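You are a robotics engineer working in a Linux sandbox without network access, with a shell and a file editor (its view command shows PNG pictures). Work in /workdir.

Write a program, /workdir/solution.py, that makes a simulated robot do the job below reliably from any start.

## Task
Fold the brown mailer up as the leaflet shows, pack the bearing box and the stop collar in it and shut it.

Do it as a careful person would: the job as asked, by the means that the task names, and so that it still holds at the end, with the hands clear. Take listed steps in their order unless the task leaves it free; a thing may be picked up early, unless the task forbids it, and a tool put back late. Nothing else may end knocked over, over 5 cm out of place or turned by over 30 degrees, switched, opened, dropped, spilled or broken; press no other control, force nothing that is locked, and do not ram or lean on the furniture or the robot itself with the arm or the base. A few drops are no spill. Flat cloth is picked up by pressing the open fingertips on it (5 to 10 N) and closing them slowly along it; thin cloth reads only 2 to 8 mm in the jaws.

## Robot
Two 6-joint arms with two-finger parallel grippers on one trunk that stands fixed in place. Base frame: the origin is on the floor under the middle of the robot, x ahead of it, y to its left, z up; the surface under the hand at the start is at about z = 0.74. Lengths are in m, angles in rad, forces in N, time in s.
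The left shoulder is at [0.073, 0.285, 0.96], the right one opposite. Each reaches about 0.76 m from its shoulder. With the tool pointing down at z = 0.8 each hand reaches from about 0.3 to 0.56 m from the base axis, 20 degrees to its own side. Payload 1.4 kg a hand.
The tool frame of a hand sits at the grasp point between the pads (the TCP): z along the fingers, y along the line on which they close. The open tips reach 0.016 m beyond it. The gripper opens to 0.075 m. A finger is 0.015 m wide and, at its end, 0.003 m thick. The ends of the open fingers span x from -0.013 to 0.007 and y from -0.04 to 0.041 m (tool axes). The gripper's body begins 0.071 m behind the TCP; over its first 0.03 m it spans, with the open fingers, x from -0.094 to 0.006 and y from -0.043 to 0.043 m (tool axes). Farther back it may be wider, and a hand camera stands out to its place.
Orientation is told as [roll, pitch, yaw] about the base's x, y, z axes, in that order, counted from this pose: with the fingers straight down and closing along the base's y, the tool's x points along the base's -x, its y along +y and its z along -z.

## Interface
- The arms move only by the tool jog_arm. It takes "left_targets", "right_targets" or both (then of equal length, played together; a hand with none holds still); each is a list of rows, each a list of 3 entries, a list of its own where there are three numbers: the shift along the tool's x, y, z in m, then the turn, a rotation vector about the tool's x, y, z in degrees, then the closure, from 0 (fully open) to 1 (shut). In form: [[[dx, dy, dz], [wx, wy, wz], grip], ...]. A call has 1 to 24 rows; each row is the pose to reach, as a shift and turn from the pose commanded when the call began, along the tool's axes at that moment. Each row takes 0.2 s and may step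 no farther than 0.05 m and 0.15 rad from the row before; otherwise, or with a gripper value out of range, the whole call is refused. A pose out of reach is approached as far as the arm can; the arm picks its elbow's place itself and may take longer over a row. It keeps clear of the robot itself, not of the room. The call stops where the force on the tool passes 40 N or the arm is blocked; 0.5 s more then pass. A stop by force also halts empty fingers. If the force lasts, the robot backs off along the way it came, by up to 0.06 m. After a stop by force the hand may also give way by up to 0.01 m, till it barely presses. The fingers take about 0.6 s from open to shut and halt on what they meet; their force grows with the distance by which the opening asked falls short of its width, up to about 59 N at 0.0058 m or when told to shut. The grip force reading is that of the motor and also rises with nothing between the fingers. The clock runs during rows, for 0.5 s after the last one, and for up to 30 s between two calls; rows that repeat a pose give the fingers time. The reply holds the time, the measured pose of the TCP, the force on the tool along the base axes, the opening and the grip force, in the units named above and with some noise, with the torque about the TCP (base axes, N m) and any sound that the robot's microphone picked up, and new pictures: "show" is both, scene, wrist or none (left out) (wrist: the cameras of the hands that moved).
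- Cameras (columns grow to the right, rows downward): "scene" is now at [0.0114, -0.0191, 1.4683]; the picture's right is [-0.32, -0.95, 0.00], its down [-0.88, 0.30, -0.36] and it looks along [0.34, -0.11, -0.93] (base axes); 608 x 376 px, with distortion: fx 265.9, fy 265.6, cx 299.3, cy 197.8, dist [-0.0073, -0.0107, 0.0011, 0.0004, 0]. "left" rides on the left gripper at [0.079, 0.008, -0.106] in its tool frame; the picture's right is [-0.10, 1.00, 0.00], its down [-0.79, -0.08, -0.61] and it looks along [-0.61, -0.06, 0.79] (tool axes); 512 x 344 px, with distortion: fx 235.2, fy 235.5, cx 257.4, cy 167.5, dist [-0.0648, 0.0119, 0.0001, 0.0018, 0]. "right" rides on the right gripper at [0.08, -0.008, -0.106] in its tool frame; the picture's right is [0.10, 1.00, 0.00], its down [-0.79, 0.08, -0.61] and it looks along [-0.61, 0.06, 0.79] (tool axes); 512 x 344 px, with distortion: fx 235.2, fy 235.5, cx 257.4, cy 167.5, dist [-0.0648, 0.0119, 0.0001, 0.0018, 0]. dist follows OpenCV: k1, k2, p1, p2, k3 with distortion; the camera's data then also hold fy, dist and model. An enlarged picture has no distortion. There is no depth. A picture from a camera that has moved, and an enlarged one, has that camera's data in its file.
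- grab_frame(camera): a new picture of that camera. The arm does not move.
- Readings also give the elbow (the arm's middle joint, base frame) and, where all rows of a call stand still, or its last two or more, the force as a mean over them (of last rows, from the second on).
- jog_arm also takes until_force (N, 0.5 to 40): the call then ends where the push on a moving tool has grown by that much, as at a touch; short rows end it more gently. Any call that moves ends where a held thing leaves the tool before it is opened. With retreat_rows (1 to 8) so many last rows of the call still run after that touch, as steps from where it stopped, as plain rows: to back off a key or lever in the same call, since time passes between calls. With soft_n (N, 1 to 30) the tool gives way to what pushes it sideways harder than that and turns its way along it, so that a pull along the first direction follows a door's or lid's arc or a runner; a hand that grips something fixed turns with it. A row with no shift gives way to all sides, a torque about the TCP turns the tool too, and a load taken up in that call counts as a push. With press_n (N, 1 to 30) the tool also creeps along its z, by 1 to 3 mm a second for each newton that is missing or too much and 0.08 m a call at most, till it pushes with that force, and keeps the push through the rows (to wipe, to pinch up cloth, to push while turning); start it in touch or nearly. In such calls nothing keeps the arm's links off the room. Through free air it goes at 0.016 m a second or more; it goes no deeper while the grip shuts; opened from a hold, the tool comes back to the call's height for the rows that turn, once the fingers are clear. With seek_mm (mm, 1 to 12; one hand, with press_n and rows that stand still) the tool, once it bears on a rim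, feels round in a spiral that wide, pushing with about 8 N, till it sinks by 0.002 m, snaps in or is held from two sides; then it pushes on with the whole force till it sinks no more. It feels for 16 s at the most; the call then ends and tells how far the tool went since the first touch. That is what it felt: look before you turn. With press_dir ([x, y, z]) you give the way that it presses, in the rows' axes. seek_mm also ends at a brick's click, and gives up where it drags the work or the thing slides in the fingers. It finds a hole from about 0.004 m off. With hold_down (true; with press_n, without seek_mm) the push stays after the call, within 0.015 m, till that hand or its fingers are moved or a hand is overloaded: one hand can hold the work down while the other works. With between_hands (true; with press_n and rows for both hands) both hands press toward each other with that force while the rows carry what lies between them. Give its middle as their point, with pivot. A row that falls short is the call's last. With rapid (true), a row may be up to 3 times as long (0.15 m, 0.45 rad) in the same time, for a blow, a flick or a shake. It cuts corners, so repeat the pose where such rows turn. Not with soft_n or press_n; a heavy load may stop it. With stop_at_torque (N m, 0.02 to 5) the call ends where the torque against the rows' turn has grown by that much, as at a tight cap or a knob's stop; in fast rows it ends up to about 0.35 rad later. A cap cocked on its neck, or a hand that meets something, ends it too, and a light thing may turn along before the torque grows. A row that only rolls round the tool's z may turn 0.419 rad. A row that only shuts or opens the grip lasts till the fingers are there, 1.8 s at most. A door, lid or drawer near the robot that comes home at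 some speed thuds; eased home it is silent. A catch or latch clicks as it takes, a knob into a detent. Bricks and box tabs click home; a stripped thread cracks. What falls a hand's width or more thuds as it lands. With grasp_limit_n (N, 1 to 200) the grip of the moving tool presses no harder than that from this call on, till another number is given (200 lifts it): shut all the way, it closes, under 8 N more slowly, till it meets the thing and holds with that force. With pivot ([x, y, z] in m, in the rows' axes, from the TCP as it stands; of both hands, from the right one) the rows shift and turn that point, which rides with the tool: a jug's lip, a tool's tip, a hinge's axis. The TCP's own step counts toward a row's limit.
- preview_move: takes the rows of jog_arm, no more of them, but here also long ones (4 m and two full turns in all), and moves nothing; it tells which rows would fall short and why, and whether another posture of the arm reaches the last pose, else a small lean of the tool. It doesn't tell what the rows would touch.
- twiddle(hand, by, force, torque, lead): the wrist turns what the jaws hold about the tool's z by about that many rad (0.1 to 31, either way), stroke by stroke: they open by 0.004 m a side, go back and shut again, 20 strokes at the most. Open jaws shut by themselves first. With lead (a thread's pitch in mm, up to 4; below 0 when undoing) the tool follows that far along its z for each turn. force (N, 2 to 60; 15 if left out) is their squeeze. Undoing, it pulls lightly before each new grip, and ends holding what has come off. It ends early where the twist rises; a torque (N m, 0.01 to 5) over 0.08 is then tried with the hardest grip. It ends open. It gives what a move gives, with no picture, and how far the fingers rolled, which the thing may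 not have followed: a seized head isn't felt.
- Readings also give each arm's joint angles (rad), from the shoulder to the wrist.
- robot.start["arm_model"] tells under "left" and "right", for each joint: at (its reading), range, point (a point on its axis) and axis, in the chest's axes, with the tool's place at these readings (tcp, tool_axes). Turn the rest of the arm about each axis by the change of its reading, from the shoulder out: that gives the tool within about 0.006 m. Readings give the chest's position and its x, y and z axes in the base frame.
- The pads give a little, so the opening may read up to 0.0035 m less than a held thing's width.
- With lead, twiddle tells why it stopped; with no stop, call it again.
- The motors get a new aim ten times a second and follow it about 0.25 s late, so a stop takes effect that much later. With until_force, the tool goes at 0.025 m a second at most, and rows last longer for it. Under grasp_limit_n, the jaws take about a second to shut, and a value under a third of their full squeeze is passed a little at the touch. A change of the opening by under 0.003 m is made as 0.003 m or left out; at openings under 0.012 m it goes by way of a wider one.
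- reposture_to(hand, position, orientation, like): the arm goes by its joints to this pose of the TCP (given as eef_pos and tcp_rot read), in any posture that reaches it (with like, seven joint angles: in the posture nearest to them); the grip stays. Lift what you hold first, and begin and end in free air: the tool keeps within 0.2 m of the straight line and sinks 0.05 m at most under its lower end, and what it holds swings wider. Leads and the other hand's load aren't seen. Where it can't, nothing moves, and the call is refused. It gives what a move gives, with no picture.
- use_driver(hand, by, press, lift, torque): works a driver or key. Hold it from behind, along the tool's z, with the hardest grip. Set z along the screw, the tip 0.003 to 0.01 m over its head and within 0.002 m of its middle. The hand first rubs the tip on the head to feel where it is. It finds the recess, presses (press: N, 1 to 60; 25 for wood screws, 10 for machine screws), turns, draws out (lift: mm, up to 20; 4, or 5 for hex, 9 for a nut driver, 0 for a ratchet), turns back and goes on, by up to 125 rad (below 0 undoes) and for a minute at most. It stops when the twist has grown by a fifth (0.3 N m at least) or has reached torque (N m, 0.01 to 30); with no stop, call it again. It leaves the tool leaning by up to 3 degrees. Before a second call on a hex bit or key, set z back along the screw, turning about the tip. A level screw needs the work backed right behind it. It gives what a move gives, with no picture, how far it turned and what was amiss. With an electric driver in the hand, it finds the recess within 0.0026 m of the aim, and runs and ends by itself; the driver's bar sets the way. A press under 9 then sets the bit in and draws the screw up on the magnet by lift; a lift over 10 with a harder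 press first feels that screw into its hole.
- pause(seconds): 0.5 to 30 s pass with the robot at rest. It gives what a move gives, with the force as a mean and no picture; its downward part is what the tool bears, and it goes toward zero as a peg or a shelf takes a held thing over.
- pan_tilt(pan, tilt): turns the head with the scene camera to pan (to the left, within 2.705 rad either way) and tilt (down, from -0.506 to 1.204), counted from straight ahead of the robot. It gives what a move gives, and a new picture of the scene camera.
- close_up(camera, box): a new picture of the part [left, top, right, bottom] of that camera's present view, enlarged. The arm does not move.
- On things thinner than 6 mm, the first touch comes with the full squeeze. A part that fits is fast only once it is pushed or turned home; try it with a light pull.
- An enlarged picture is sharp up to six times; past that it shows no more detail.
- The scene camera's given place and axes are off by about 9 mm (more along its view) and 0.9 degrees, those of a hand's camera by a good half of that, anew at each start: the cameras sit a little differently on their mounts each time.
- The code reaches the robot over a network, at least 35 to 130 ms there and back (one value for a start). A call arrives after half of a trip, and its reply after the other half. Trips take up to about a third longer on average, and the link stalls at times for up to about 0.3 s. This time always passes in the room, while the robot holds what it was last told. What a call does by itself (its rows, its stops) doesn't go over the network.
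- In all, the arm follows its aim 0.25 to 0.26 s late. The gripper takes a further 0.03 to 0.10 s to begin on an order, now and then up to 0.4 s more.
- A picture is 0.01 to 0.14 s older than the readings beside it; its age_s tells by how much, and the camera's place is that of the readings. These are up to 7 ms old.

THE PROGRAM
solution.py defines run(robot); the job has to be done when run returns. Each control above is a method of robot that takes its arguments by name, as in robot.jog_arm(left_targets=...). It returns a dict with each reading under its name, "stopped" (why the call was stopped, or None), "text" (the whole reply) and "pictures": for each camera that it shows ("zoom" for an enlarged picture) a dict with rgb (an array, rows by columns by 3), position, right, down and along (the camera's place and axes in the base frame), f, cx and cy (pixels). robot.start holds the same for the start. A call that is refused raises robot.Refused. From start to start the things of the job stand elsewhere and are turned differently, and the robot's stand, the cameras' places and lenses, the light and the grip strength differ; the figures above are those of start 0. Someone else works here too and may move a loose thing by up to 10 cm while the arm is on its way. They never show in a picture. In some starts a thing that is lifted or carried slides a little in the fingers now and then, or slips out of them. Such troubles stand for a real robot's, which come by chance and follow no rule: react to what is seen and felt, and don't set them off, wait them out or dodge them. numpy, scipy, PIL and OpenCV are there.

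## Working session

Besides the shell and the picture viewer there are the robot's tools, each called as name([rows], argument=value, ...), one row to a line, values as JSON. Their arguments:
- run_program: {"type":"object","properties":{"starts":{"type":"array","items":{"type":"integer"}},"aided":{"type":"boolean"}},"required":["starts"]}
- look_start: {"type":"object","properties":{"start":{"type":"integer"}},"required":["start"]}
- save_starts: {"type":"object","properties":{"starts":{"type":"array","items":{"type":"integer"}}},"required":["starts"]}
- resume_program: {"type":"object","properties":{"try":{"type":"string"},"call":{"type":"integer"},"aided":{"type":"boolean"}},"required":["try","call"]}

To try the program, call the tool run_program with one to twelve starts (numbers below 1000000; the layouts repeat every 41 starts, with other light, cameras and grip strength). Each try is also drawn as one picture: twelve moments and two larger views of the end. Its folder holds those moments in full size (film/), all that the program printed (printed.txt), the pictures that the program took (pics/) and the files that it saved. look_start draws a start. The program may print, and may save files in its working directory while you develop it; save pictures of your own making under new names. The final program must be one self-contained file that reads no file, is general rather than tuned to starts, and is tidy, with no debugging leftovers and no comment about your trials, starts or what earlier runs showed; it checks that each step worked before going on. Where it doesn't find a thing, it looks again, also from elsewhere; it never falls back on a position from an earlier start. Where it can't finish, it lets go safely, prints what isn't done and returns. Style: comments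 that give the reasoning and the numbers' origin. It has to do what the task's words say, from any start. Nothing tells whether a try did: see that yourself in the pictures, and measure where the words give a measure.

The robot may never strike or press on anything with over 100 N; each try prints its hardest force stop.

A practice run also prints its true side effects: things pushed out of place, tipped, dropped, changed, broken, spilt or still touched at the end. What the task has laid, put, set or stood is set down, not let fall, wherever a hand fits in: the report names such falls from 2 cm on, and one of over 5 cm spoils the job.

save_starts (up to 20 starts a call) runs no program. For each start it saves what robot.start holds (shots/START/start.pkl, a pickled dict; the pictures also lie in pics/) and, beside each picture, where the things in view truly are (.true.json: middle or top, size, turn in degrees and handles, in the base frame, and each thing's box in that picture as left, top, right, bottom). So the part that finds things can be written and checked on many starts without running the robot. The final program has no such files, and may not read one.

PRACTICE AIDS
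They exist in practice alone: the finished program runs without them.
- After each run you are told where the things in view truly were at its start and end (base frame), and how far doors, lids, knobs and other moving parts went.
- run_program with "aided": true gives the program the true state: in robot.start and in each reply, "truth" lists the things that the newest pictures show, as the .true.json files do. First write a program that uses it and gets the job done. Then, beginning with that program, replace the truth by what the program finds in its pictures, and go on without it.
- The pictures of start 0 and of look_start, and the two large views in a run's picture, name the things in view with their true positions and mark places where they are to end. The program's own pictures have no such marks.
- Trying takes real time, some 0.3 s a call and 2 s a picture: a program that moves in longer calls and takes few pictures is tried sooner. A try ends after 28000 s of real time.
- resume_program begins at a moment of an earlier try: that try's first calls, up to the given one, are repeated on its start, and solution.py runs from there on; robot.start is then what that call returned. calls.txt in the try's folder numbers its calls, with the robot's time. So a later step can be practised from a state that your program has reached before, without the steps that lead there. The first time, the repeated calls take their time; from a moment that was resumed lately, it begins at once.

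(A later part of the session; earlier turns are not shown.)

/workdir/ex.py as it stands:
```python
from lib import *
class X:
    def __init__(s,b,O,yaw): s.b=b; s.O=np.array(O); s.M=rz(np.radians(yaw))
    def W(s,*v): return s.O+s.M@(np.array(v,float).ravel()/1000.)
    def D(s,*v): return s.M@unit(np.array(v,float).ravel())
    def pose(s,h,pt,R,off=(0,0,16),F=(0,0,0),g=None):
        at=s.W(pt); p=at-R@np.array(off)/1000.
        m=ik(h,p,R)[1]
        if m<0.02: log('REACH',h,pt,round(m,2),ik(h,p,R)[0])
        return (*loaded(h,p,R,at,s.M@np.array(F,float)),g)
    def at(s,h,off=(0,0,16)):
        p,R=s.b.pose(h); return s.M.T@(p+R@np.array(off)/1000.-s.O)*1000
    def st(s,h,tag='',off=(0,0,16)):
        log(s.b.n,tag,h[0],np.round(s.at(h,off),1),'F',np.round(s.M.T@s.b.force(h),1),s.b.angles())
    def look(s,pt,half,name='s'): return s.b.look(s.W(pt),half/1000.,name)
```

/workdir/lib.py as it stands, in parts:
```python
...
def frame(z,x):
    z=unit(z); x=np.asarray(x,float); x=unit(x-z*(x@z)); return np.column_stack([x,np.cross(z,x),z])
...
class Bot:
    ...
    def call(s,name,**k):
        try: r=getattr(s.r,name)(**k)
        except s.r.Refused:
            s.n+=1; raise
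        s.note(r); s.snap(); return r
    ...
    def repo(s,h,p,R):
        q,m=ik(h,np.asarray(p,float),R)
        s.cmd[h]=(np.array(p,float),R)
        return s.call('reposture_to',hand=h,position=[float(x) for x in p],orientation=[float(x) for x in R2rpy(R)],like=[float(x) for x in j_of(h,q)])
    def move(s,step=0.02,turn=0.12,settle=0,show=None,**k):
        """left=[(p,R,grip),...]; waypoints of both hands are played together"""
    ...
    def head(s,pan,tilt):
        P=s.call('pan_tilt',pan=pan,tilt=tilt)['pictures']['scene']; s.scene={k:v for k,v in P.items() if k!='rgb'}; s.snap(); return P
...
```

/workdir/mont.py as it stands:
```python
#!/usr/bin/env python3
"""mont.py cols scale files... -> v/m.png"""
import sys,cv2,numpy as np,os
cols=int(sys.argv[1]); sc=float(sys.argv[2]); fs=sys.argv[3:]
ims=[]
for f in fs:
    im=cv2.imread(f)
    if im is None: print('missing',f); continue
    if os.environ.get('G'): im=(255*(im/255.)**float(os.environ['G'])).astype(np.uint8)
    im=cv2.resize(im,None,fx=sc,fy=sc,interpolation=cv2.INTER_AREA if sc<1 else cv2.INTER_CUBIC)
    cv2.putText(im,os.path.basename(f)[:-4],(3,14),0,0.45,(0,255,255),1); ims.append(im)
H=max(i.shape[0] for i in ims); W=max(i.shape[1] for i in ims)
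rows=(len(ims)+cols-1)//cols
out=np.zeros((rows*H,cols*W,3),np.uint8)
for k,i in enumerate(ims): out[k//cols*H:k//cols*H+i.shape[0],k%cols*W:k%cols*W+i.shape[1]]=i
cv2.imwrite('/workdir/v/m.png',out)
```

run_program(starts=[9], aided=true)

```text
start 9: the program ran to its end; ended at 82 s after 49 calls; force stops 0; side effects: spares mailer is still touched; picture: runs/007_start9/film.png
truly, at the start (base frame, m): brown mailer middle [0.342, 0.016, 0.741], turned -96.0 degrees; bearing box middle [0.442, 0.244, 0.749], turned -58.0 degrees; brown mailer inside top [0.346, 0.015, 0.743], turned -96.0 degrees; stop collar middle [0.455, -0.201, 0.748], turned -100.0 degrees; brown mailer right inner wall middle [0.323, -0.177, 0.741], turned to 0.0 degrees (shut 90.0, open 0.0); brown mailer right wall top middle [0.326, -0.143, 0.741], turned to 0.0 degrees (shut 90.0, open 0.0); brown mailer right outer wall middle [0.329, -0.109, 0.741], turned to -0.0 degrees (shut 90.0, open 0.0); brown mailer right back ear middle [0.417, -0.107, 0.741], turned to 0.0 degrees (shut 90.0, open 0.0); brown mailer right front ear middle [0.244, -0.09, 0.741], turned to -0.0 degrees (shut 90.0, open 0.0); brown mailer right lid wing middle [0.505, -0.106, 0.741], turned to 0.0 degrees (shut 90.0, open 0.0); brown mailer back wall middle [0.429, 0.007, 0.741], turned to -0.0 degrees (shut 90.0, open 0.0); brown mailer front wall middle [0.254, 0.024, 0.741], turned to 0.0 degrees (shut 90.0, open 0.0); brown mailer lid middle [0.515, -0.001, 0.741], turned to -0.0 degrees (shut 90.0, open 0.0); brown mailer tuck flap middle [0.598, -0.009, 0.741], turned to -0.0 degrees (shut 90.0, open 0.0); brown mailer left inner wall middle [0.36, 0.209, 0.741], turned to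 0.0 degrees (shut 90.0, open 0.0); brown mailer left back ear middle [0.439, 0.122, 0.741], turned to 0.0 degrees (shut 90.0, open 0.0)
truly, at the end (base frame, m): brown mailer middle [0.342, 0.016, 0.741], turned -96.0 degrees; bearing box middle [0.442, 0.244, 0.749], turned -58.0 degrees; brown mailer inside top [0.346, 0.015, 0.743], turned -96.0 degrees; stop collar middle [0.455, -0.201, 0.748], turned -100.0 degrees; brown mailer right inner wall middle [0.323, -0.177, 0.742], turned to 0.1 degrees (shut 90.0, open 0.0); brown mailer left outer wall middle [0.354, 0.14, 0.741], turned to 0.0 degrees (shut 90.0, open 0.0); brown mailer front wall middle [0.254, 0.024, 0.742], turned to 0.0 degrees (shut 90.0, open 0.0); brown mailer back wall middle [0.429, 0.007, 0.741], turned to 0.0 degrees (shut 90.0, open 0.0); brown mailer right wall top middle [0.326, -0.143, 0.741], turned to -0.0 degrees (shut 90.0, open 0.0); brown mailer left front ear middle [0.266, 0.139, 0.742], turned to 0.0 degrees (shut 90.0, open 0.0); brown mailer left back ear middle [0.439, 0.122, 0.741], turned to 0.0 degrees (shut 90.0, open 0.0); brown mailer left wall top middle [0.357, 0.175, 0.741], turned to -0.0 degrees (shut 90.0, open 0.0); brown mailer right outer wall middle [0.33, -0.109, 0.742], turned to 0.0 degrees (shut 90.0, open 0.0); brown mailer left inner wall middle [0.36, 0.209, 0.741], turned to -0.0 degrees (shut 90.0, open 0.0); brown mailer right back ear middle [0.417, -0.107, 0.742], turned to 0.0 degrees (shut 90.0, open 0.0); brown mailer right front ear middle [0.244, -0.09, 0.742], turned to 0.0 degrees (shut 90.0, open 0.0)
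truly, parts that move: brown mailer right inner wall turns from 90 (shut) to 0 (open) degrees: 0 at the start, 0 to 5.4 on the way, 0.1 at the end; brown mailer right wall top turns from 90 (shut) to 0 (open) degrees: 0 at the start, 0 to 5.6 on the way, -0 at the end; brown mailer right outer wall turns from 90 (shut) to 0 (open) degrees: -0 at the start, -0 to 2 on the way, 0 at the end; brown mailer right back ear turns from 90 (shut) to 0 (open) degrees: 0 at the start, 0 to 0 on the way, 0 at the end; brown mailer right front ear turns from 90 (shut) to 0 (open) degrees: -0 at the start, -0 to -0 on the way, 0 at the end; brown mailer right lid wing turns from 90 (shut) to 0 (open) degrees: 0 at the start, 0 to 0 on the way, 0 at the end; brown mailer back wall turns from 90 (shut) to 0 (open) degrees: -0 at the start, -0 to -0 on the way, 0 at the end; brown mailer front wall turns from 90 (shut) to 0 (open) degrees: 0 at the start, 0 to 0 on the way, 0 at the end
```

```bash
cd /workdir/runs/007_start9; cat log.txt | tr -s ' '|sed 's/tilt 0//'; G=0.6 /workdir/mont.py 3 .6 0*.png
```

```text
3 l [-29.4 -5.7 1. ] F [-2.3 -2.4 18.9] | M [0.342, 0.016, 0.741] -96.0 
5 open15 r [239.8 0.1 -0.8] F [0.6 0.3 4.4] | M [0.342, 0.016, 0.741] -96.0 
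6 edge r [218.4 1. -0.3] F [ 6.5 -0.9 1. ] | M [0.342, 0.016, 0.741] -96.0 
7 up r [217.8 1.3 1. ] F [7.6 0.7 0.2] | M [0.342, 0.016, 0.741] -96.0 
8 up r [217.8 1.2 3.2] F [ 7.3 0.7 -0.8] ROW=1 | M [0.342, 0.016, 0.741] -96.0 
9 up r [217.6 1.2 8.6] F [ 6.9 -0.1 -0.5] RIW=2 ROW=1 RWT=2 | M [0.342, 0.016, 0.741] -96.0 
10 up r [216.8 0.9 16.1] F [ 7.1 -0. 0. ] RIW=5 ROW=2 RWT=5 | M [0.342, 0.016, 0.741] -96.0 
11 pic r [216.8 0.9 16.1] F [ 7.1 -0. 0. ] RIW=5 ROW=2 RWT=5 | M [0.342, 0.016, 0.741] -96.0 
12 off r [234.4 -0.4 54.9] F [-0.1 -0.5 -1.4] RIW=0 | M [0.342, 0.016, 0.741] -96.0 
14 open30 r [242. -0.9 -1.6] F [1.2 0.2 6.3] RIW=0 | M [0.342, 0.016, 0.741] -96.0 
15 edge r [220.4 1.5 -0.4] F [ 7.2 -0.8 1.2] RIW=0 | M [0.342, 0.016, 0.741] -96.0 
16 up r [220. 1.8 -0.2] F [8. 0.3 0.2] RIW=0 | M [0.342, 0.016, 0.741] -96.0 
17 up r [220.1 1.7 2.9] F [ 6.8 0. -0.7] RIW=0 ROW=1 RWT=0 | M [0.342, 0.016, 0.741] -96.0 
18 up r [219.9 1.9 8.3] F [ 6. -0.2 -0.4] RIW=2 ROW=2 RWT=3 | M [0.342, 0.016, 0.741] -96.0 
19 up r [218.8 1.9 16. ] F [ 5.9 -0.2 -0. ] RIW=5 ROW=2 RWT=6 | M [0.342, 0.016, 0.741] -96.0 
20 pic r [218.8 1.9 16. ] F [ 5.9 -0.2 -0. ] RIW=5 ROW=2 RWT=6 | M [0.342, 0.016, 0.741] -96.0 
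21 off r [236. -2.7 56.2] F [-0.4 1.2 -0.8] | M [0.342, 0.016, 0.741] -96.0 
23 open45 r [243.6 1.6 -2.9] F [ 1.3 -0.6 4.6] | M [0.342, 0.016, 0.741] -96.0 
24 edge r [221.9 2.3 -1.3] F [9.4 1. 1.7] | M [0.342, 0.016, 0.741] -96.0 
25 up r [221.9 2.1 -0.9] F [ 7.7 0.4 -0.4] | M [0.342, 0.016, 0.741] -96.0 
26 up r [222. 1.9 2.8] F [ 6.7 0.4 -0.6] RIW=1 ROW=1 RWT=1 | M [0.342, 0.016, 0.741] -96.0 
27 up r [201.6 -2.8 19.4] F [ 0.9 0.1 -0.5] RIW=1 RWT=1 | M [0.342, 0.016, 0.741] -96.0 
28 up r [201.3 -1.8 27.7] F [ 0.2 0.7 -0.9] RIW=1 RWT=1 | M [0.342, 0.016, 0.741] -96.0 
29 pic r [201.3 -1.8 27.7] F [ 0.2 0.7 -0.9] RIW=1 RWT=1 | M [0.342, 0.016, 0.741] -96.0 
30 off r [237.3 -1.2 55.9] F [-0.1 -0.5 -0.4] RIW=1 RWT=1 | M [0.342, 0.016, 0.741] -96.0 
32 edge8 r [242.6 -2.7 -0.2] F [ 1.9 -0.6 8.7] RIW=1 RWT=1 | M [0.342, 0.016, 0.741] -96.0 
33 edge r [221.1 3.5 1.4] F [ 8.9 -0.6 2.3] RIW=1 RWT=0 | M [0.342, 0.016, 0.741] -96.0 
34 up r [221. 4.8 2. ] F [ 7.4 0. -0.6] RIW=1 RWT=0 | M [0.342, 0.016, 0.741] -96.0 
35 up r [196.3 2.4 15.9] F [ 0.2 -0.1 -0.5] RIW=0 | M [0.342, 0.016, 0.741] -96.0 
36 up r [194.1 5.9 21.8] F [-0. 0.1 -0.6] RIW=0 | M [0.342, 0.016, 0.741] -96.0 
37 up r [194.4 5.1 29.3] F [ 0.2 0. -0.7] RIW=0 | M [0.342, 0.016, 0.741] -96.0 
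38 pic r [194.4 5.1 29.3] F [ 0.2 0. -0.7] RIW=0 | M [0.342, 0.016, 0.741] -96.0 
39 off r [235.5 -1.2 57. ] F [-0.6 -0.3 -1.2] RIW=0 | M [0.342, 0.016, 0.741] -96.0 
41 edge25 r [241.3 -2. 1. ] F [ 2.3 -1.6 8. ] RIW=0 | M [0.342, 0.016, 0.741] -96.0 
42 edge r [204.6 -3. 11.4] F [ 0. -0.6 0.2] | M [0.342, 0.016, 0.741] -96.0 
43 up r [185.1 -0.9 17.2] F [ 0.4 0.3 -0.4] | M [0.342, 0.016, 0.741] -96.0 
44 up r [184.1 0.2 21.2] F [ 0.5 0.6 -1.1] | M [0.342, 0.016, 0.741] -96.0 
45 up r [183.4 0.3 26.8] F [ 0.2 0.5 -0.9] | M [0.342, 0.016, 0.741] -96.0 
46 up r [183.5 -0.6 33.8] F [ 0.5 0.2 -0.9] | M [0.342, 0.016, 0.741] -96.0 
47 pic r [183.5 -0.6 33.8] F [ 0.5 0.2 -0.9] | M [0.342, 0.016, 0.741] -96.0 
48 off r [218.7 -1.3 60.8] F [ 0.4 0.9 -0.6] | M [0.342, 0.016, 0.741] -96.0 
```

View /workdir/v/m.png

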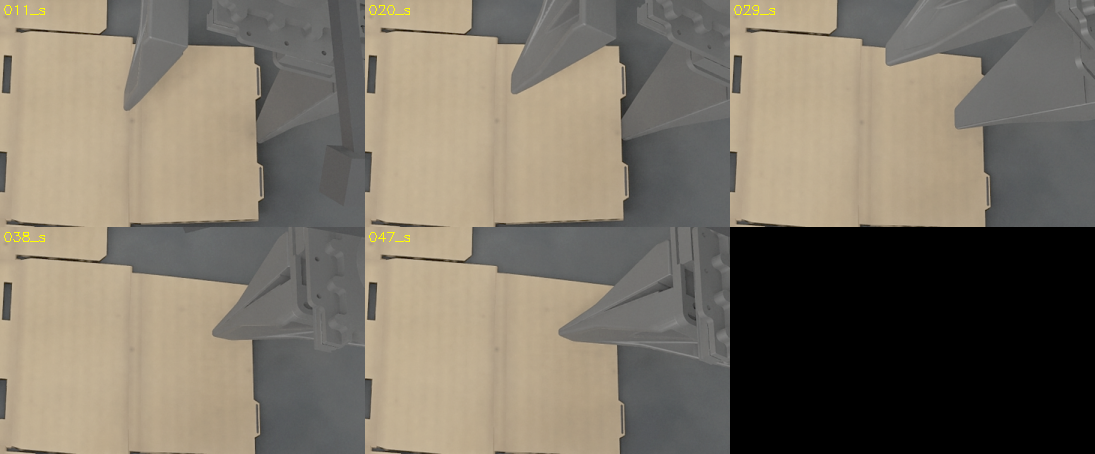

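```bash
cd /workdir
cat > solution.py <<'E'
import sys; sys.path.insert(0,'/workdir')
from ex import *
def run(robot):
    b=Bot(robot); x=X(b,[.342,.016,.74],-95.6); D=x.D
    b.head(0,1.2)
    RL=frame(D(.5,0,-1),D(0,-1,0))
    b.repo('left',*x.pose('left',(-60,30,100),RL)[:2])
    b.move(left=[x.pose('left',(-60,30,20),RL,g=1),x.pose('left',(-60,30,3),RL,F=(0,0,-5)),x.pose('left',(-60,30,3),RL,F=(0,0,-15))],settle=2); x.st('left')
    h='right'; t=np.radians(20)
    R=frame(D(0,np.sin(t),-np.cos(t)),D(1,0,0)); sg=np.sign(R[:,1]@D(0,-1,0))
    off=(0,37.5*sg,16); u=55
    P=lambda pt,F=(0,0,0),g=0: x.pose(h,pt,R,off,F,g)
    b.repo(h,*P((u,-135,60))[:2])
    b.move(right=[P((u,-135,15)),P((u,-135,0),(0,0,-4))],settle=2); x.st(h,'table',off)
    z0=x.at(h,off)[2]
    b.move(right=[P((u,-135,z0+1.5)),P((u,-119,z0),(0,0,-.3)),P((u,-119,z0),(0,7,-.5))],step=.004,settle=2); x.st(h,'edge',off)
    e=x.at(h,off)[1]; hy=e+62.5
    def arc(a,r,F=0,T=0):
        a=np.radians(a); d=np.array([0,-np.cos(a),np.sin(a)]); n=np.array([0,np.sin(a),np.cos(a)])
        return np.array([u,hy,z0+1.5])+r*d-1.5*n,-F*d+T*n
    for a,F in ((5,7),(10,7),(20,6),(30,5),(40,4)):
        b.move(right=P(*arc(a,62.5,F,1)),step=.003,settle=2); x.st(h,f'a{a}',off)
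    x.look((0,-60,30),150)
    for a,r in ((45,56),(55,50),(65,48)):
        b.move(right=P(*arc(a,r,0,1)),step=.003,settle=2); x.st(h,f'a{a}',off)
    x.look((0,-60,30),150)
    for a,r in ((55,50),(45,52),(35,56),(25,62),(25,80)):
        b.move(right=P(*arc(a,r,0,0)),step=.005,settle=2); x.st(h,f'back{a}',off)
    b.call('pause',seconds=10); x.st(h,'wait',off)
E
```

```text
(no output)
```

run_program(starts=[9], aided=true)

```text
start 9: the program crashed; ended at 5 s after 4 calls; force stops 0; side effects: spares mailer is still touched; picture: runs/008_start9/film.png
truly, at the start (base frame, m): brown mailer middle [0.342, 0.016, 0.741], turned -96.0 degrees; bearing box middle [0.442, 0.244, 0.749], turned -58.0 degrees; brown mailer inside top [0.346, 0.015, 0.743], turned -96.0 degrees; stop collar middle [0.455, -0.201, 0.748], turned -100.0 degrees; brown mailer right inner wall middle [0.323, -0.177, 0.741], turned to 0.0 degrees (shut 90.0, open 0.0); brown mailer right wall top middle [0.326, -0.143, 0.741], turned to 0.0 degrees (shut 90.0, open 0.0); brown mailer right outer wall middle [0.329, -0.109, 0.741], turned to -0.0 degrees (shut 90.0, open 0.0); brown mailer right back ear middle [0.417, -0.107, 0.741], turned to 0.0 degrees (shut 90.0, open 0.0); brown mailer right front ear middle [0.244, -0.09, 0.741], turned to -0.0 degrees (shut 90.0, open 0.0); brown mailer right lid wing middle [0.505, -0.106, 0.741], turned to 0.0 degrees (shut 90.0, open 0.0); brown mailer back wall middle [0.429, 0.007, 0.741], turned to -0.0 degrees (shut 90.0, open 0.0); brown mailer front wall middle [0.254, 0.024, 0.741], turned to 0.0 degrees (shut 90.0, open 0.0); brown mailer lid middle [0.515, -0.001, 0.741], turned to -0.0 degrees (shut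 90.0, open 0.0); brown mailer tuck flap middle [0.598, -0.009, 0.741], turned to -0.0 degrees (shut 90.0, open 0.0); brown mailer left inner wall middle [0.36, 0.209, 0.741], turned to 0.0 degrees (shut 90.0, open 0.0); brown mailer left back ear middle [0.439, 0.122, 0.741], turned to 0.0 degrees (shut 90.0, open 0.0)
truly, at the end (base frame, m): brown mailer middle [0.342, 0.016, 0.741], turned -96.0 degrees; bearing box middle [0.442, 0.244, 0.749], turned -58.0 degrees; brown mailer inside top [0.346, 0.015, 0.743], turned -96.0 degrees; stop collar middle [0.455, -0.201, 0.748], turned -100.0 degrees; brown mailer left outer wall middle [0.354, 0.14, 0.741], turned to 0.0 degrees (shut 90.0, open 0.0); brown mailer left back ear middle [0.439, 0.122, 0.741], turned to 0.0 degrees (shut 90.0, open 0.0); brown mailer left wall top middle [0.357, 0.175, 0.742], turned to -0.0 degrees (shut 90.0, open 0.0); brown mailer back wall middle [0.429, 0.007, 0.741], turned to 0.0 degrees (shut 90.0, open 0.0); brown mailer left front ear middle [0.266, 0.139, 0.741], turned to 0.0 degrees (shut 90.0, open 0.0); brown mailer left inner wall middle [0.36, 0.209, 0.742], turned to -0.0 degrees (shut 90.0, open 0.0); brown mailer front wall middle [0.254, 0.024, 0.742], turned to -0.0 degrees (shut 90.0, open 0.0); brown mailer left lid wing middle [0.526, 0.104, 0.741], turned to 0.0 degrees (shut 90.0, open 0.0); brown mailer lid middle [0.515, -0.001, 0.741], turned to -0.0 degrees (shut 90.0, open 0.0); brown mailer right back ear middle [0.417, -0.107, 0.742], turned to -0.0 degrees (shut 90.0, open 0.0); brown mailer right outer wall middle [0.329, -0.109, 0.742], turned to -0.0 degrees (shut 90.0, open 0.0); brown mailer right inner wall middle [0.323, -0.177, 0.742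], turned to -0.0 degrees (shut 90.0, open 0.0)
truly, parts that move: brown mailer right inner wall turns from 90 (shut) to 0 (open) degrees: 0 at the start, 0 to 0 on the way, -0 at the end; brown mailer right wall top turns from 90 (shut) to 0 (open) degrees: 0 at the start, 0 to 0 on the way, 0 at the end; brown mailer right outer wall turns from 90 (shut) to 0 (open) degrees: -0 at the start, -0 to -0 on the way, -0 at the end; brown mailer right back ear turns from 90 (shut) to 0 (open) degrees: 0 at the start, 0 to 0 on the way, -0 at the end; brown mailer right front ear turns from 90 (shut) to 0 (open) degrees: -0 at the start, -0 to -0 on the way, -0 at the end; brown mailer right lid wing turns from 90 (shut) to 0 (open) degrees: 0 at the start, 0 to 0 on the way, 0 at the end; brown mailer back wall turns from 90 (shut) to 0 (open) degrees: -0 at the start, -0 to -0 on the way, 0 at the end; brown mailer front wall turns from 90 (shut) to 0 (open) degrees: 0 at the start, 0 to 0 on the way, -0 at the end
Traceback (most recent call last):
  File "solution.py", line 13, in run
    b.repo(h,*P((u,-135,60))[:2])
    ~~~~~~^^^^^^^^^^^^^^^^^^^^^^^
  File "/workdir/lib.py", line 47, in repo
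    return s.call('reposture_to',hand=h,position=[float(x) for x in p],orientation=[float(x) for x in R2rpy(R)],like=[float(x) for x in j_of(h,q)])
           ~~~~~~^^^^^^^^^^^^^^^^^^^^^^^^^^^^^^^^^^^^^^^^^^^^^^^^^^^^^^^^^^^^^^^^^^^^^^^^^^^^^^^^^^^^^^^^^^^^^^^^^^^^^^^^^^^^^^^^^^^^^^^^^^^^^^^^^^
  File "/workdir/lib.py", line 28, in call
    try: r=getattr(s.r,name)(**k)
           ~~~~~~~~~~~~~~~~~^^^^^
Refused: it found no way there; nothing moved
```

```bash
cd /workdir/runs/008_start9; cat log.txt | tr -s ' '|sed 's/tilt 0//'; G=0.6 /workdir/mont.py 3 .8 0*.png
```

```text
3 l [-65.2 27.3 0.1] F [-0.9 -2.3 16.8] | M [0.342, 0.016, 0.741] -96.0 
missing 0*.png
[ WARN:0@0.008] global loadsave.cpp:275 findDecoder imread_('0*.png'): can't open/read file: check file path/integrity
Traceback (most recent call last):
  File "/workdir/mont.py", line 12, in <module>
    H=max(i.shape[0] for i in ims); W=max(i.shape[1] for i in ims)
ValueError: max() iterable argument is empty
```

View /workdir/v/m.png

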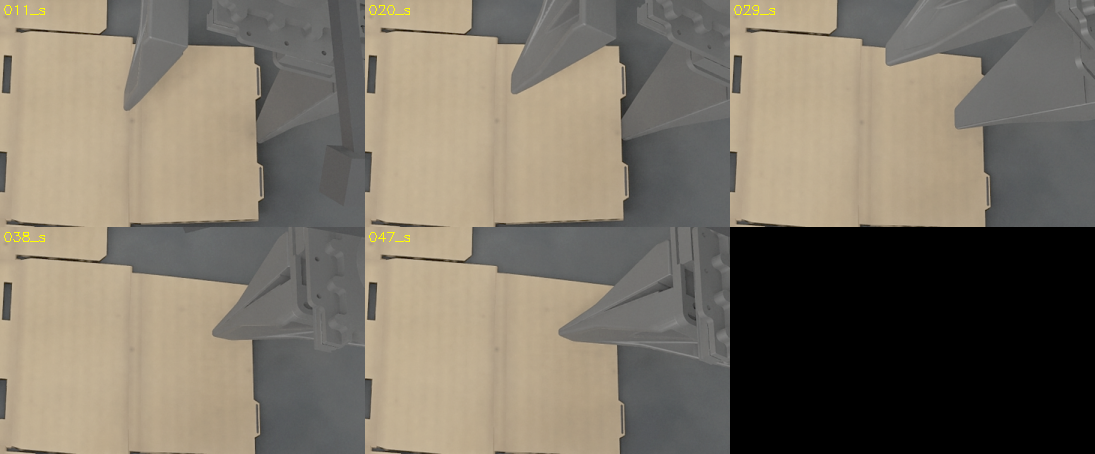

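```bash
cd /workdir; cat >> ex.py <<'E'
def true_frame(b):
    T=b.truth; m=T['brown mailer']; c=np.array(m['centre'][:2]); a=np.radians(m['yaw']); num=den=0
    for n,d in (('lid',90),('tuck flap',90),('left inner wall',180),('right inner wall',0),('left wall top',180),('right wall top',0),('left outer wall',180),('right outer wall',0),('back wall',90),('front wall',-90)):
        t=T.get(n)
        if t and n in b.fresh:
            v=np.array(t['centre'][:2])-c; e=(np.arctan2(v[1],v[0])-np.radians(d)-a+np.pi/2)%np.pi-np.pi/2
            if abs(e)<.05: num+=e*(v@v); den+=v@v
    return X(b,[*c,.74],np.degrees(a+num/max(den,1e-9)))
E
sed -i 's/x=X(b,\[.342,.016,.74\],-95.6)/x=true_frame(b)/' solution.py
```

```text
(no output)
```

run_program(starts=[17], aided=true)

```text
start 17: the program ran to its end; ended at 46 s after 22 calls; force stops 0; side effects: spares mailer is still touched; picture: runs/009_start17/film.png
truly, at the start (base frame, m): brown mailer middle [0.416, -0.052, 0.741], turned -105.0 degrees; bearing box middle [0.534, 0.222, 0.749], turned 45.0 degrees; brown mailer inside top [0.42, -0.053, 0.743], turned -105.0 degrees; stop collar middle [0.528, -0.239, 0.748], turned 26.0 degrees; brown mailer right inner wall middle [0.367, -0.24, 0.742], turned to -0.0 degrees (shut 90.0, open 0.0); brown mailer right wall top middle [0.376, -0.207, 0.742], turned to -0.0 degrees (shut 90.0, open 0.0); brown mailer right outer wall middle [0.385, -0.173, 0.742], turned to 0.0 degrees (shut 90.0, open 0.0); brown mailer right front ear middle [0.303, -0.141, 0.742], turned to 0.0 degrees (shut 90.0, open 0.0); brown mailer left inner wall middle [0.465, 0.136, 0.742], turned to 0.0 degrees (shut 90.0, open 0.0)
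truly, at the end (base frame, m): brown mailer middle [0.418, -0.053, 0.741], turned -103.0 degrees; bearing box middle [0.534, 0.222, 0.749], turned 45.0 degrees; brown mailer inside top [0.422, -0.054, 0.743], turned -103.0 degrees; brown mailer left outer wall middle [0.447, 0.068, 0.742], turned to 0.0 degrees (shut 90.0, open 0.0); brown mailer left back ear middle [0.529, 0.039, 0.742], turned to 0.0 degrees (shut 90.0, open 0.0); brown mailer front wall middle [0.333, -0.033, 0.742], turned to -0.0 degrees (shut 90.0, open 0.0); brown mailer right front ear middle [0.307, -0.145, 0.742], turned to 0.0 degrees (shut 90.0, open 0.0); brown mailer left wall top middle [0.455, 0.102, 0.742], turned to -0.0 degrees (shut 90.0, open 0.0); brown mailer back wall middle [0.504, -0.074, 0.741], turned to 0.0 degrees (shut 90.0, open 0.0); brown mailer right outer wall middle [0.389, -0.175, 0.742], turned to 0.0 degrees (shut 90.0, open 0.0); brown mailer left front ear middle [0.36, 0.079, 0.742], turned to 0.0 degrees (shut 90.0, open 0.0); brown mailer left inner wall middle [0.463, 0.136, 0.742], turned to -0.0 degrees (shut 90.0, open 0.0); brown mailer right wall top middle [0.381, -0.209, 0.742], turned to -0.0 degrees (shut 90.0, open 0.0); brown mailer left lid wing middle [0.613, 0.009, 0.742], turned to 0.0 degrees (shut 90.0, open 0.0); brown mailer lid middle [0.588, -0.093, 0.741], turned to -0.0 degrees (shut 90.0, open 0.0); brown mailer right inner wall middle [0.374, -0.242, 0.742], turned to -0.0 degrees (shut 90.0, open 0.0)
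truly, parts that move: brown mailer right inner wall turns from 90 (shut) to 0 (open) degrees: -0 at the start, -0 to -0 on the way, -0 at the end; brown mailer right wall top turns from 90 (shut) to 0 (open) degrees: -0 at the start, -0 to -0 on the way, -0 at the end; brown mailer right outer wall turns from 90 (shut) to 0 (open) degrees: 0 at the start, 0 to 0 on the way, 0 at the end; brown mailer right front ear turns from 90 (shut) to 0 (open) degrees: 0 at the start, 0 to 0 on the way, 0 at the end; brown mailer left inner wall turns from 90 (shut) to 0 (open) degrees: 0 at the start, 0 to 0 on the way, -0 at the end; brown mailer left outer wall turns from 90 (shut) to 0 (open) degrees: 0 at the start, 0 to 0 on the way, 0 at the end; brown mailer left back ear turns from 90 (shut) to 0 (open) degrees: 0 at the start, 0 to 0 on the way, 0 at the end; brown mailer back wall turns from 90 (shut) to 0 (open) degrees: 0 at the start, 0 to 0 on the way, 0 at the end
```

```bash
cd /workdir; cat > rr <<'E'
#!/bin/bash
# show log of the newest run and montage of its saved pictures
d=$(ls -d /workdir/runs/*/ | tail -1); cd $d; echo $d; tr -s ' ' < log.txt | sed 's/tilt 0$//; s/\[ /[/g' | tail -${3:-60}
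rm -f /workdir/v/m.png; ls [0-9]*.png >/dev/null 2>&1 && G=0.6 /workdir/mont.py ${1:-3} ${2:-.7} [0-9]*.png; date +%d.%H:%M
E
chmod +x rr; ./rr
```

```text
/workdir/runs/009_start17/
3 l [-64.5 28.2 3.8] F [-0.9 -2.9 16.7] | M [0.416, -0.052, 0.741] -105.0 
5 table r [56.5 -137.5 0.1] F [0.4 -0.8 5.9] | M [0.416, -0.052, 0.741] -105.0 
6 edge r [44.3 -84.1 8.1] F [-0.3 0.1 -0.2] | M [0.418, -0.053, 0.741] -103.0 
7 a5 r [42.5 -44.6 17.2] F [0.4 -0.2 -0. ] | M [0.418, -0.053, 0.741] -103.0 
8 a10 r [44.7 -45. 17.4] F [-0.5 -0.1 -0.5] | M [0.418, -0.053, 0.741] -103.0 
9 a20 r [47. -50.3 25.2] F [0.1 -0.2 -0.5] | M [0.418, -0.053, 0.741] -103.0 
10 a30 r [48.8 -53.2 32.1] F [0. -0.2 -0.8] | M [0.418, -0.053, 0.741] -103.0 
11 a40 r [51.6 -53.7 39.6] F [0.2 -0.1 -0.4] | M [0.418, -0.053, 0.741] -103.0 
13 a45 r [54.3 -57.7 40.4] F [-0. -0.4 0. ] | M [0.418, -0.053, 0.741] -103.0 
14 a55 r [52.3 -46.2 45. ] F [1.4 -0.7 0.3] | M [0.418, -0.053, 0.741] -103.0 
15 a65 r [53. -38.5 47.2] F [0.5 -0.9 0.1] | M [0.418, -0.053, 0.741] -103.0 
17 back55 r [53.9 -48.5 43.6] F [-0.3 0.4 0.1] | M [0.418, -0.053, 0.741] -103.0 
18 back45 r [55. -57.4 38.7] F [-0.3 0.6 -0.1] | M [0.418, -0.053, 0.741] -103.0 
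19 back35 r [54.9 -66.9 33.7] F [-0.6 0.4 0. ] | M [0.418, -0.053, 0.741] -103.0 
20 back25 r [54.8 -77.5 27.7] F [-0.1 0.4 0.4] | M [0.418, -0.053, 0.741] -103.0 
21 back25 r [54.6 -94.2 31.8] F [-0.3 0.6 -0.2] | M [0.418, -0.053, 0.741] -103.0 
22 wait r [54.5 -94.4 31.9] F [-0.3 0.4 -0.3] | M [0.418, -0.053, 0.741] -103.0 
28.02:07
```

View /workdir/v/m.png

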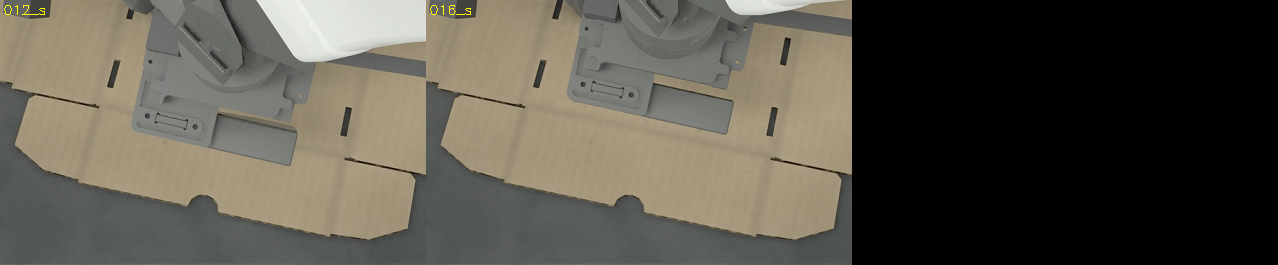

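```bash
cd /workdir; cat >> ex.py <<'E'
def hold(x,h,pt,R,g=1,F=15,off=(0,0,16),repo=True):
    b=x.b; pt=np.array([pt[0],pt[1],3.])
    if repo: b.repo(h,*x.pose(h,pt+[0,0,100],R,off)[:2])
    b.move(**{h:[x.pose(h,pt+[0,0,20],R,off,g=g),x.pose(h,pt-[0,0,6],R,off)]},settle=1)
    pt=x.at(h,off); b.move(**{h:x.pose(h,pt,R,off,(0,0,-F))},step=.01,settle=1); x.st(h,'hold',off)
def catch(x,h,edge,out,R,g=0,Fh=7,repo=True,gap=10):
    """outer finger to the edge; returns off, contact point"""
    b=x.b; out=np.array([out[0],out[1],0.]); edge=np.array([edge[0],edge[1],0.]); Z=np.array([0,0,1.])
    off=(0,37.5*(1-g)*np.sign(R[:,1]@x.D(out)),16)
    P=lambda pt,F=(0,0,0): x.pose(h,pt,R,off,F,g)
    s=edge+gap*out
    if repo: b.repo(h,*P(s+80*Z)[:2])
    b.move(**{h:[P(s+15*Z),P(s-8*Z)]},settle=1); x.st(h,'table',off)
    z0=x.at(h,off)[2]; edge=edge+z0*Z
    b.move(**{h:[P(s+(z0-2)*Z),P(edge-12*out-3*Z)]},step=.004,settle=1); x.st(h,'seek',off)
    for F in (4,Fh):
        e=x.at(h,off); b.move(**{h:P(e,-F*out-1.5*Z)},step=.004,settle=1); x.st(h,'edge',off)
    return off,x.at(h,off)
E
cat > solution.py <<'E'
import sys; sys.path.insert(0,'/workdir')
from ex import *
def run(robot):
    b=Bot(robot); x=true_frame(b); D=x.D
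    b.head(0,1.2)
    RL=frame(D(.5,.2,-1),D(0,-1,0))
    hold(x,'left',(0,35),RL)
    h='right'; t=np.radians(20)
    R=frame(D(0,np.sin(t),-np.cos(t)),D(1,0,0)); u=25
    off,e=catch(x,h,(u,-119),(0,-1),R)
    P=lambda pt,F=(0,0,0),g=0: x.pose(h,pt,R,off,F,g)
    def arc(a,r,F=0,T=0):
        a=np.radians(a); d=np.array([0,-np.cos(a),np.sin(a)]); n=np.array([0,np.sin(a),np.cos(a)])
        return e+[0,62.5,1.5]+r*d-1.5*n,-F*d+T*n
    for a,F in ((5,7),(10,7),(20,6),(30,5),(40,4)):
        b.move(right=P(*arc(a,62.5,F,1)),step=.003,settle=2); x.st(h,f'a{a}',off)
    x.look((0,-60,30),150)
    for a,r in ((45,56),(55,50),(65,48)):
        b.move(right=P(*arc(a,r,0,1)),step=.003,settle=2); x.st(h,f'a{a}',off)
    x.look((0,-60,30),150)
    for a,r in ((55,50),(45,52),(35,56),(25,62),(25,80)):
        b.move(right=P(*arc(a,r,0,0)),step=.005,settle=2); x.st(h,f'back{a}',off)
    b.call('pause',seconds=10); x.st(h,'wait',off)
E
```

```text
(no output)
```

run_program(starts=[17], aided=true)

```text
start 17: the program crashed; ended at 7 s after 5 calls; force stops 0; side effects: spares mailer is still touched; picture: runs/010_start17/film.png
truly, at the start (base frame, m): brown mailer middle [0.416, -0.052, 0.741], turned -105.0 degrees; bearing box middle [0.534, 0.222, 0.749], turned 45.0 degrees; brown mailer inside top [0.42, -0.053, 0.743], turned -105.0 degrees; stop collar middle [0.528, -0.239, 0.748], turned 26.0 degrees; brown mailer right inner wall middle [0.367, -0.24, 0.742], turned to -0.0 degrees (shut 90.0, open 0.0); brown mailer right wall top middle [0.376, -0.207, 0.742], turned to -0.0 degrees (shut 90.0, open 0.0); brown mailer right outer wall middle [0.385, -0.173, 0.742], turned to 0.0 degrees (shut 90.0, open 0.0); brown mailer right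 front ear middle [0.303, -0.141, 0.742], turned to 0.0 degrees (shut 90.0, open 0.0); brown mailer left inner wall middle [0.465, 0.136, 0.742], turned to 0.0 degrees (shut 90.0, open 0.0)
truly, at the end (base frame, m): brown mailer middle [0.417, -0.052, 0.741], turned -105.0 degrees; bearing box middle [0.534, 0.222, 0.749], turned 45.0 degrees; brown mailer inside top [0.421, -0.053, 0.743], turned -105.0 degrees; stop collar middle [0.528, -0.239, 0.748], turned 26.0 degrees; brown mailer back wall middle [0.502, -0.075, 0.741], turned to -0.0 degrees (shut 90.0, open 0.0); brown mailer left back ear middle [0.53, 0.037, 0.742], turned to 0.0 degrees (shut 90.0, open 0.0); brown mailer front wall middle [0.332, -0.03, 0.742], turned to 0.0 degrees (shut 90.0, open 0.0); brown mailer left outer wall middle [0.448, 0.069, 0.742], turned to 0.0 degrees (shut 90.0, open 0.0); brown mailer right back ear middle [0.472, -0.185, 0.742], turned to 0.0 degrees (shut 90.0, open 0.0); brown mailer right outer wall middle [0.385, -0.173, 0.742], turned to 0.0 degrees (shut 90.0, open 0.0); brown mailer lid middle [0.586, -0.096, 0.742], turned to 0.0 degrees (shut 90.0, open 0.0); brown mailer left wall top middle [0.457, 0.102, 0.742], turned to -0.0 degrees (shut 90.0, open 0.0); brown mailer left front ear middle [0.362, 0.081, 0.742], turned to 0.0 degrees (shut 90.0, open 0.0); brown mailer right wall top middle [0.377, -0.207, 0.742], turned to -0.0 degrees (shut 90.0, open 0.0); brown mailer left lid wing middle [0.612, 0.006, 0.742], turned to 0.0 degrees (shut 90.0, open 0.0); brown mailer right front ear middle [0.304, -0.142, 0.742], turned to 0.0 degrees (shut 90.0, open 0.0)
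truly, parts that move: brown mailer right inner wall turns from 90 (shut) to 0 (open) degrees: -0 at the start, -0 to -0 on the way, -0 at the end; brown mailer right wall top turns from 90 (shut) to 0 (open) degrees: -0 at the start, -0 to -0 on the way, -0 at the end; brown mailer right outer wall turns from 90 (shut) to 0 (open) degrees: 0 at the start, 0 to 0 on the way, 0 at the end; brown mailer right front ear turns from 90 (shut) to 0 (open) degrees: 0 at the start, 0 to 0 on the way, 0 at the end; brown mailer left inner wall turns from 90 (shut) to 0 (open) degrees: 0 at the start, 0 to 0 on the way, 0 at the end; brown mailer back wall turns from 90 (shut) to 0 (open) degrees: 0 at the start, 0 to 0 on the way, -0 at the end; brown mailer front wall turns from 90 (shut) to 0 (open) degrees: 0 at the start, 0 to 0 on the way, 0 at the end; brown mailer left back ear turns from 90 (shut) to 0 (open) degrees: 0 at the start, 0 to 0 on the way, 0 at the end
Traceback (most recent call last):
  File "solution.py", line 10, in run
    off,e=catch(x,h,(u,-119),(0,-1),R)
          ~~~~~^^^^^^^^^^^^^^^^^^^^^^^
  File "/workdir/ex.py", line 35, in catch
    if repo: b.repo(h,*P(s+80*Z)[:2])
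             ~~~~~~^^^^^^^^^^^^^^^^^^
  File "/workdir/lib.py", line 47, in repo
    return s.call('reposture_to',hand=h,position=[float(x) for x in p],orientation=[float(x) for x in R2rpy(R)],like=[float(x) for x in j_of(h,q)])
           ~~~~~~^^^^^^^^^^^^^^^^^^^^^^^^^^^^^^^^^^^^^^^^^^^^^^^^^^^^^^^^^^^^^^^^^^^^^^^^^^^^^^^^^^^^^^^^^^^^^^^^^^^^^^^^^^^^^^^^^^^^^^^^^^^^^^^^^^
  File "/workdir/lib.py", line 28, in call
    try: r=getattr(s.r,name)(**k)
           ~~~~~~~~~~~~~~~~~^^^^^
Refused: it found no way there; nothing moved
```

```bash
cd /workdir; ./rr
```

```text
/workdir/runs/010_start17/
4 hold l [1.2 35.7 5.3] F [-0.7 -2.8 15.5] | M [0.417, -0.052, 0.741] -105.0 
28.02:08
```

```bash
cd /workdir; cat > solution.py <<'E'
import sys; sys.path.insert(0,'/workdir')
from ex import *
def run(robot):
    b=Bot(robot); x=true_frame(b); D=x.D
    b.head(0,1.2)
    RL=frame(D(.6,.1,-1),D(0,-1,0))
    hold(x,'left',(-40,-83),RL)
    h='right'; t=np.radians(20)
    R=frame(D(-np.sin(t),0,-np.cos(t)),D(0,-1,0)); u=-83
    off,e=catch(x,h,(141,u),(1,0),R)
    P=lambda pt,F=(0,0,0),g=0: x.pose(h,pt,R,off,F,g)
    L=51
    def arc(a,r,F=0,T=0,dn=1.5):
        a=np.radians(a); d=np.array([np.cos(a),0,np.sin(a)]); n=np.array([-np.sin(a),0,np.cos(a)])
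        return e+[-L,0,1.5]+r*d-dn*n,-F*d+T*n
    for a,F in ((5,7),(10,7),(20,6),(30,5),(40,4)):
        b.move(right=P(*arc(a,L,F,1)),step=.003,settle=2); x.st(h,f'a{a}',off)
    x.look((100,-80,30),100)
    for a,r in ((45,46),(55,42),(65,40)):
        b.move(right=P(*arc(a,r,0,0)),step=.003,settle=2); x.st(h,f'a{a}',off)
    x.look((100,-80,30),100)
    for a,r in ((55,42),(45,44),(35,46),(25,50),(25,70)):
        b.move(right=P(*arc(a,r,0,0)),step=.005,settle=2); x.st(h,f'back{a}',off)
    b.call('pause',seconds=10); x.st(h,'wait',off)
    b.move(right=P(*arc(25,90),g=1),settle=3)
    off=(0,0,16); P=lambda pt,F=(0,0,0),g=1: x.pose(h,pt,R,off,F,g)
    b.move(right=[P(arc(8,80)[0]),P(arc(15,50)[0]),P(arc(30,40)[0])],step=.01); x.st(h,'under')
    for top in (90,120,150,175):
        A=list(range(45,top+1,15))+[top]
        b.move(right=[P(arc(a,38,dn=4)[0]) for a in A],step=.01,settle=2); x.st(h,f'top{top}')
        b.move(right=[P(arc(a,38,dn=4)[0]) for a in A[::-1]+[30]],step=.01,settle=2); x.st(h,f'rel')
        b.call('pause',seconds=10); x.st(h,'wait')
    x.look((100,-80,30),100)
E
```

```text
(no output)
```

run_program(starts=[17], aided=true)

```text
start 17: the program ran to its end; ended at 114 s after 40 calls; force stops 0; side effects: spares mailer front is still touched; picture: runs/011_start17/film.png
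truly, at the start (base frame, m): brown mailer middle [0.416, -0.052, 0.741], turned -105.0 degrees; bearing box middle [0.534, 0.222, 0.749], turned 45.0 degrees; brown mailer inside top [0.42, -0.053, 0.743], turned -105.0 degrees; stop collar middle [0.528, -0.239, 0.748], turned 26.0 degrees; brown mailer right inner wall middle [0.367, -0.24, 0.742], turned to -0.0 degrees (shut 90.0, open 0.0); brown mailer right wall top middle [0.376, -0.207, 0.742], turned to -0.0 degrees (shut 90.0, open 0.0); brown mailer right outer wall middle [0.385, -0.173, 0.742], turned to 0.0 degrees (shut 90.0, open 0.0); brown mailer right front ear middle [0.303, -0.141, 0.742], turned to 0.0 degrees (shut 90.0, open 0.0); brown mailer left inner wall middle [0.465, 0.136, 0.742], turned to 0.0 degrees (shut 90.0, open 0.0)
truly, at the end (base frame, m): brown mailer middle [0.416, -0.052, 0.742], turned -104.0 degrees; bearing box middle [0.534, 0.222, 0.749], turned 45.0 degrees; brown mailer inside top [0.42, -0.053, 0.743], turned -104.0 degrees; stop collar middle [0.528, -0.239, 0.748], turned 26.0 degrees; brown mailer right front ear middle [0.304, -0.142, 0.742], turned to 0.2 degrees (shut 90.0, open 0.0); brown mailer front wall middle [0.331, -0.03, 0.741], turned to -0.0 degrees (shut 90.0, open 0.0); brown mailer left front ear middle [0.361, 0.081, 0.742], turned to 0.0 degrees (shut 90.0, open 0.0); brown mailer right outer wall middle [0.385, -0.173, 0.742], turned to -0.0 degrees (shut 90.0, open 0.0); brown mailer right wall top middle [0.376, -0.207, 0.742], turned to -0.0 degrees (shut 90.0, open 0.0); brown mailer right inner wall middle [0.368, -0.24, 0.742], turned to 0.0 degrees (shut 90.0, open 0.0); brown mailer left outer wall middle [0.448, 0.069,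 0.742], turned to 0.0 degrees (shut 90.0, open 0.0); brown mailer left wall top middle [0.456, 0.103, 0.742], turned to -0.0 degrees (shut 90.0, open 0.0); brown mailer left inner wall middle [0.465, 0.136, 0.742], turned to -0.0 degrees (shut 90.0, open 0.0); brown mailer right back ear middle [0.472, -0.185, 0.742], turned to 0.0 degrees (shut 90.0, open 0.0); brown mailer back wall middle [0.502, -0.074, 0.742], turned to -0.0 degrees (shut 90.0, open 0.0); brown mailer left back ear middle [0.529, 0.038, 0.742], turned to 0.0 degrees (shut 90.0, open 0.0)
truly, parts that move: brown mailer right inner wall turns from 90 (shut) to 0 (open) degrees: -0 at the start, -0 to -0 on the way, 0 at the end; brown mailer right wall top turns from 90 (shut) to 0 (open) degrees: -0 at the start, -0 to -0 on the way, -0 at the end; brown mailer right outer wall turns from 90 (shut) to 0 (open) degrees: 0 at the start, 0 to 0 on the way, -0 at the end; brown mailer right front ear turns from 90 (shut) to 0 (open) degrees: 0 at the start, 0 to 3.9 on the way, 0.2 at the end; brown mailer left inner wall turns from 90 (shut) to 0 (open) degrees: 0 at the start, 0 to 0 on the way, -0 at the end; brown mailer front wall turns from 90 (shut) to 0 (open) degrees: 0 at the start, 0 to 0 on the way, -0 at the end; brown mailer left front ear turns from 90 (shut) to 0 (open) degrees: -0 at the start, -0 to -0 on the way, 0 at the end; brown mailer left outer wall turns from 90 (shut) to 0 (open) degrees: 0 at the start, 0 to 0 on the way, 0 at the end
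```

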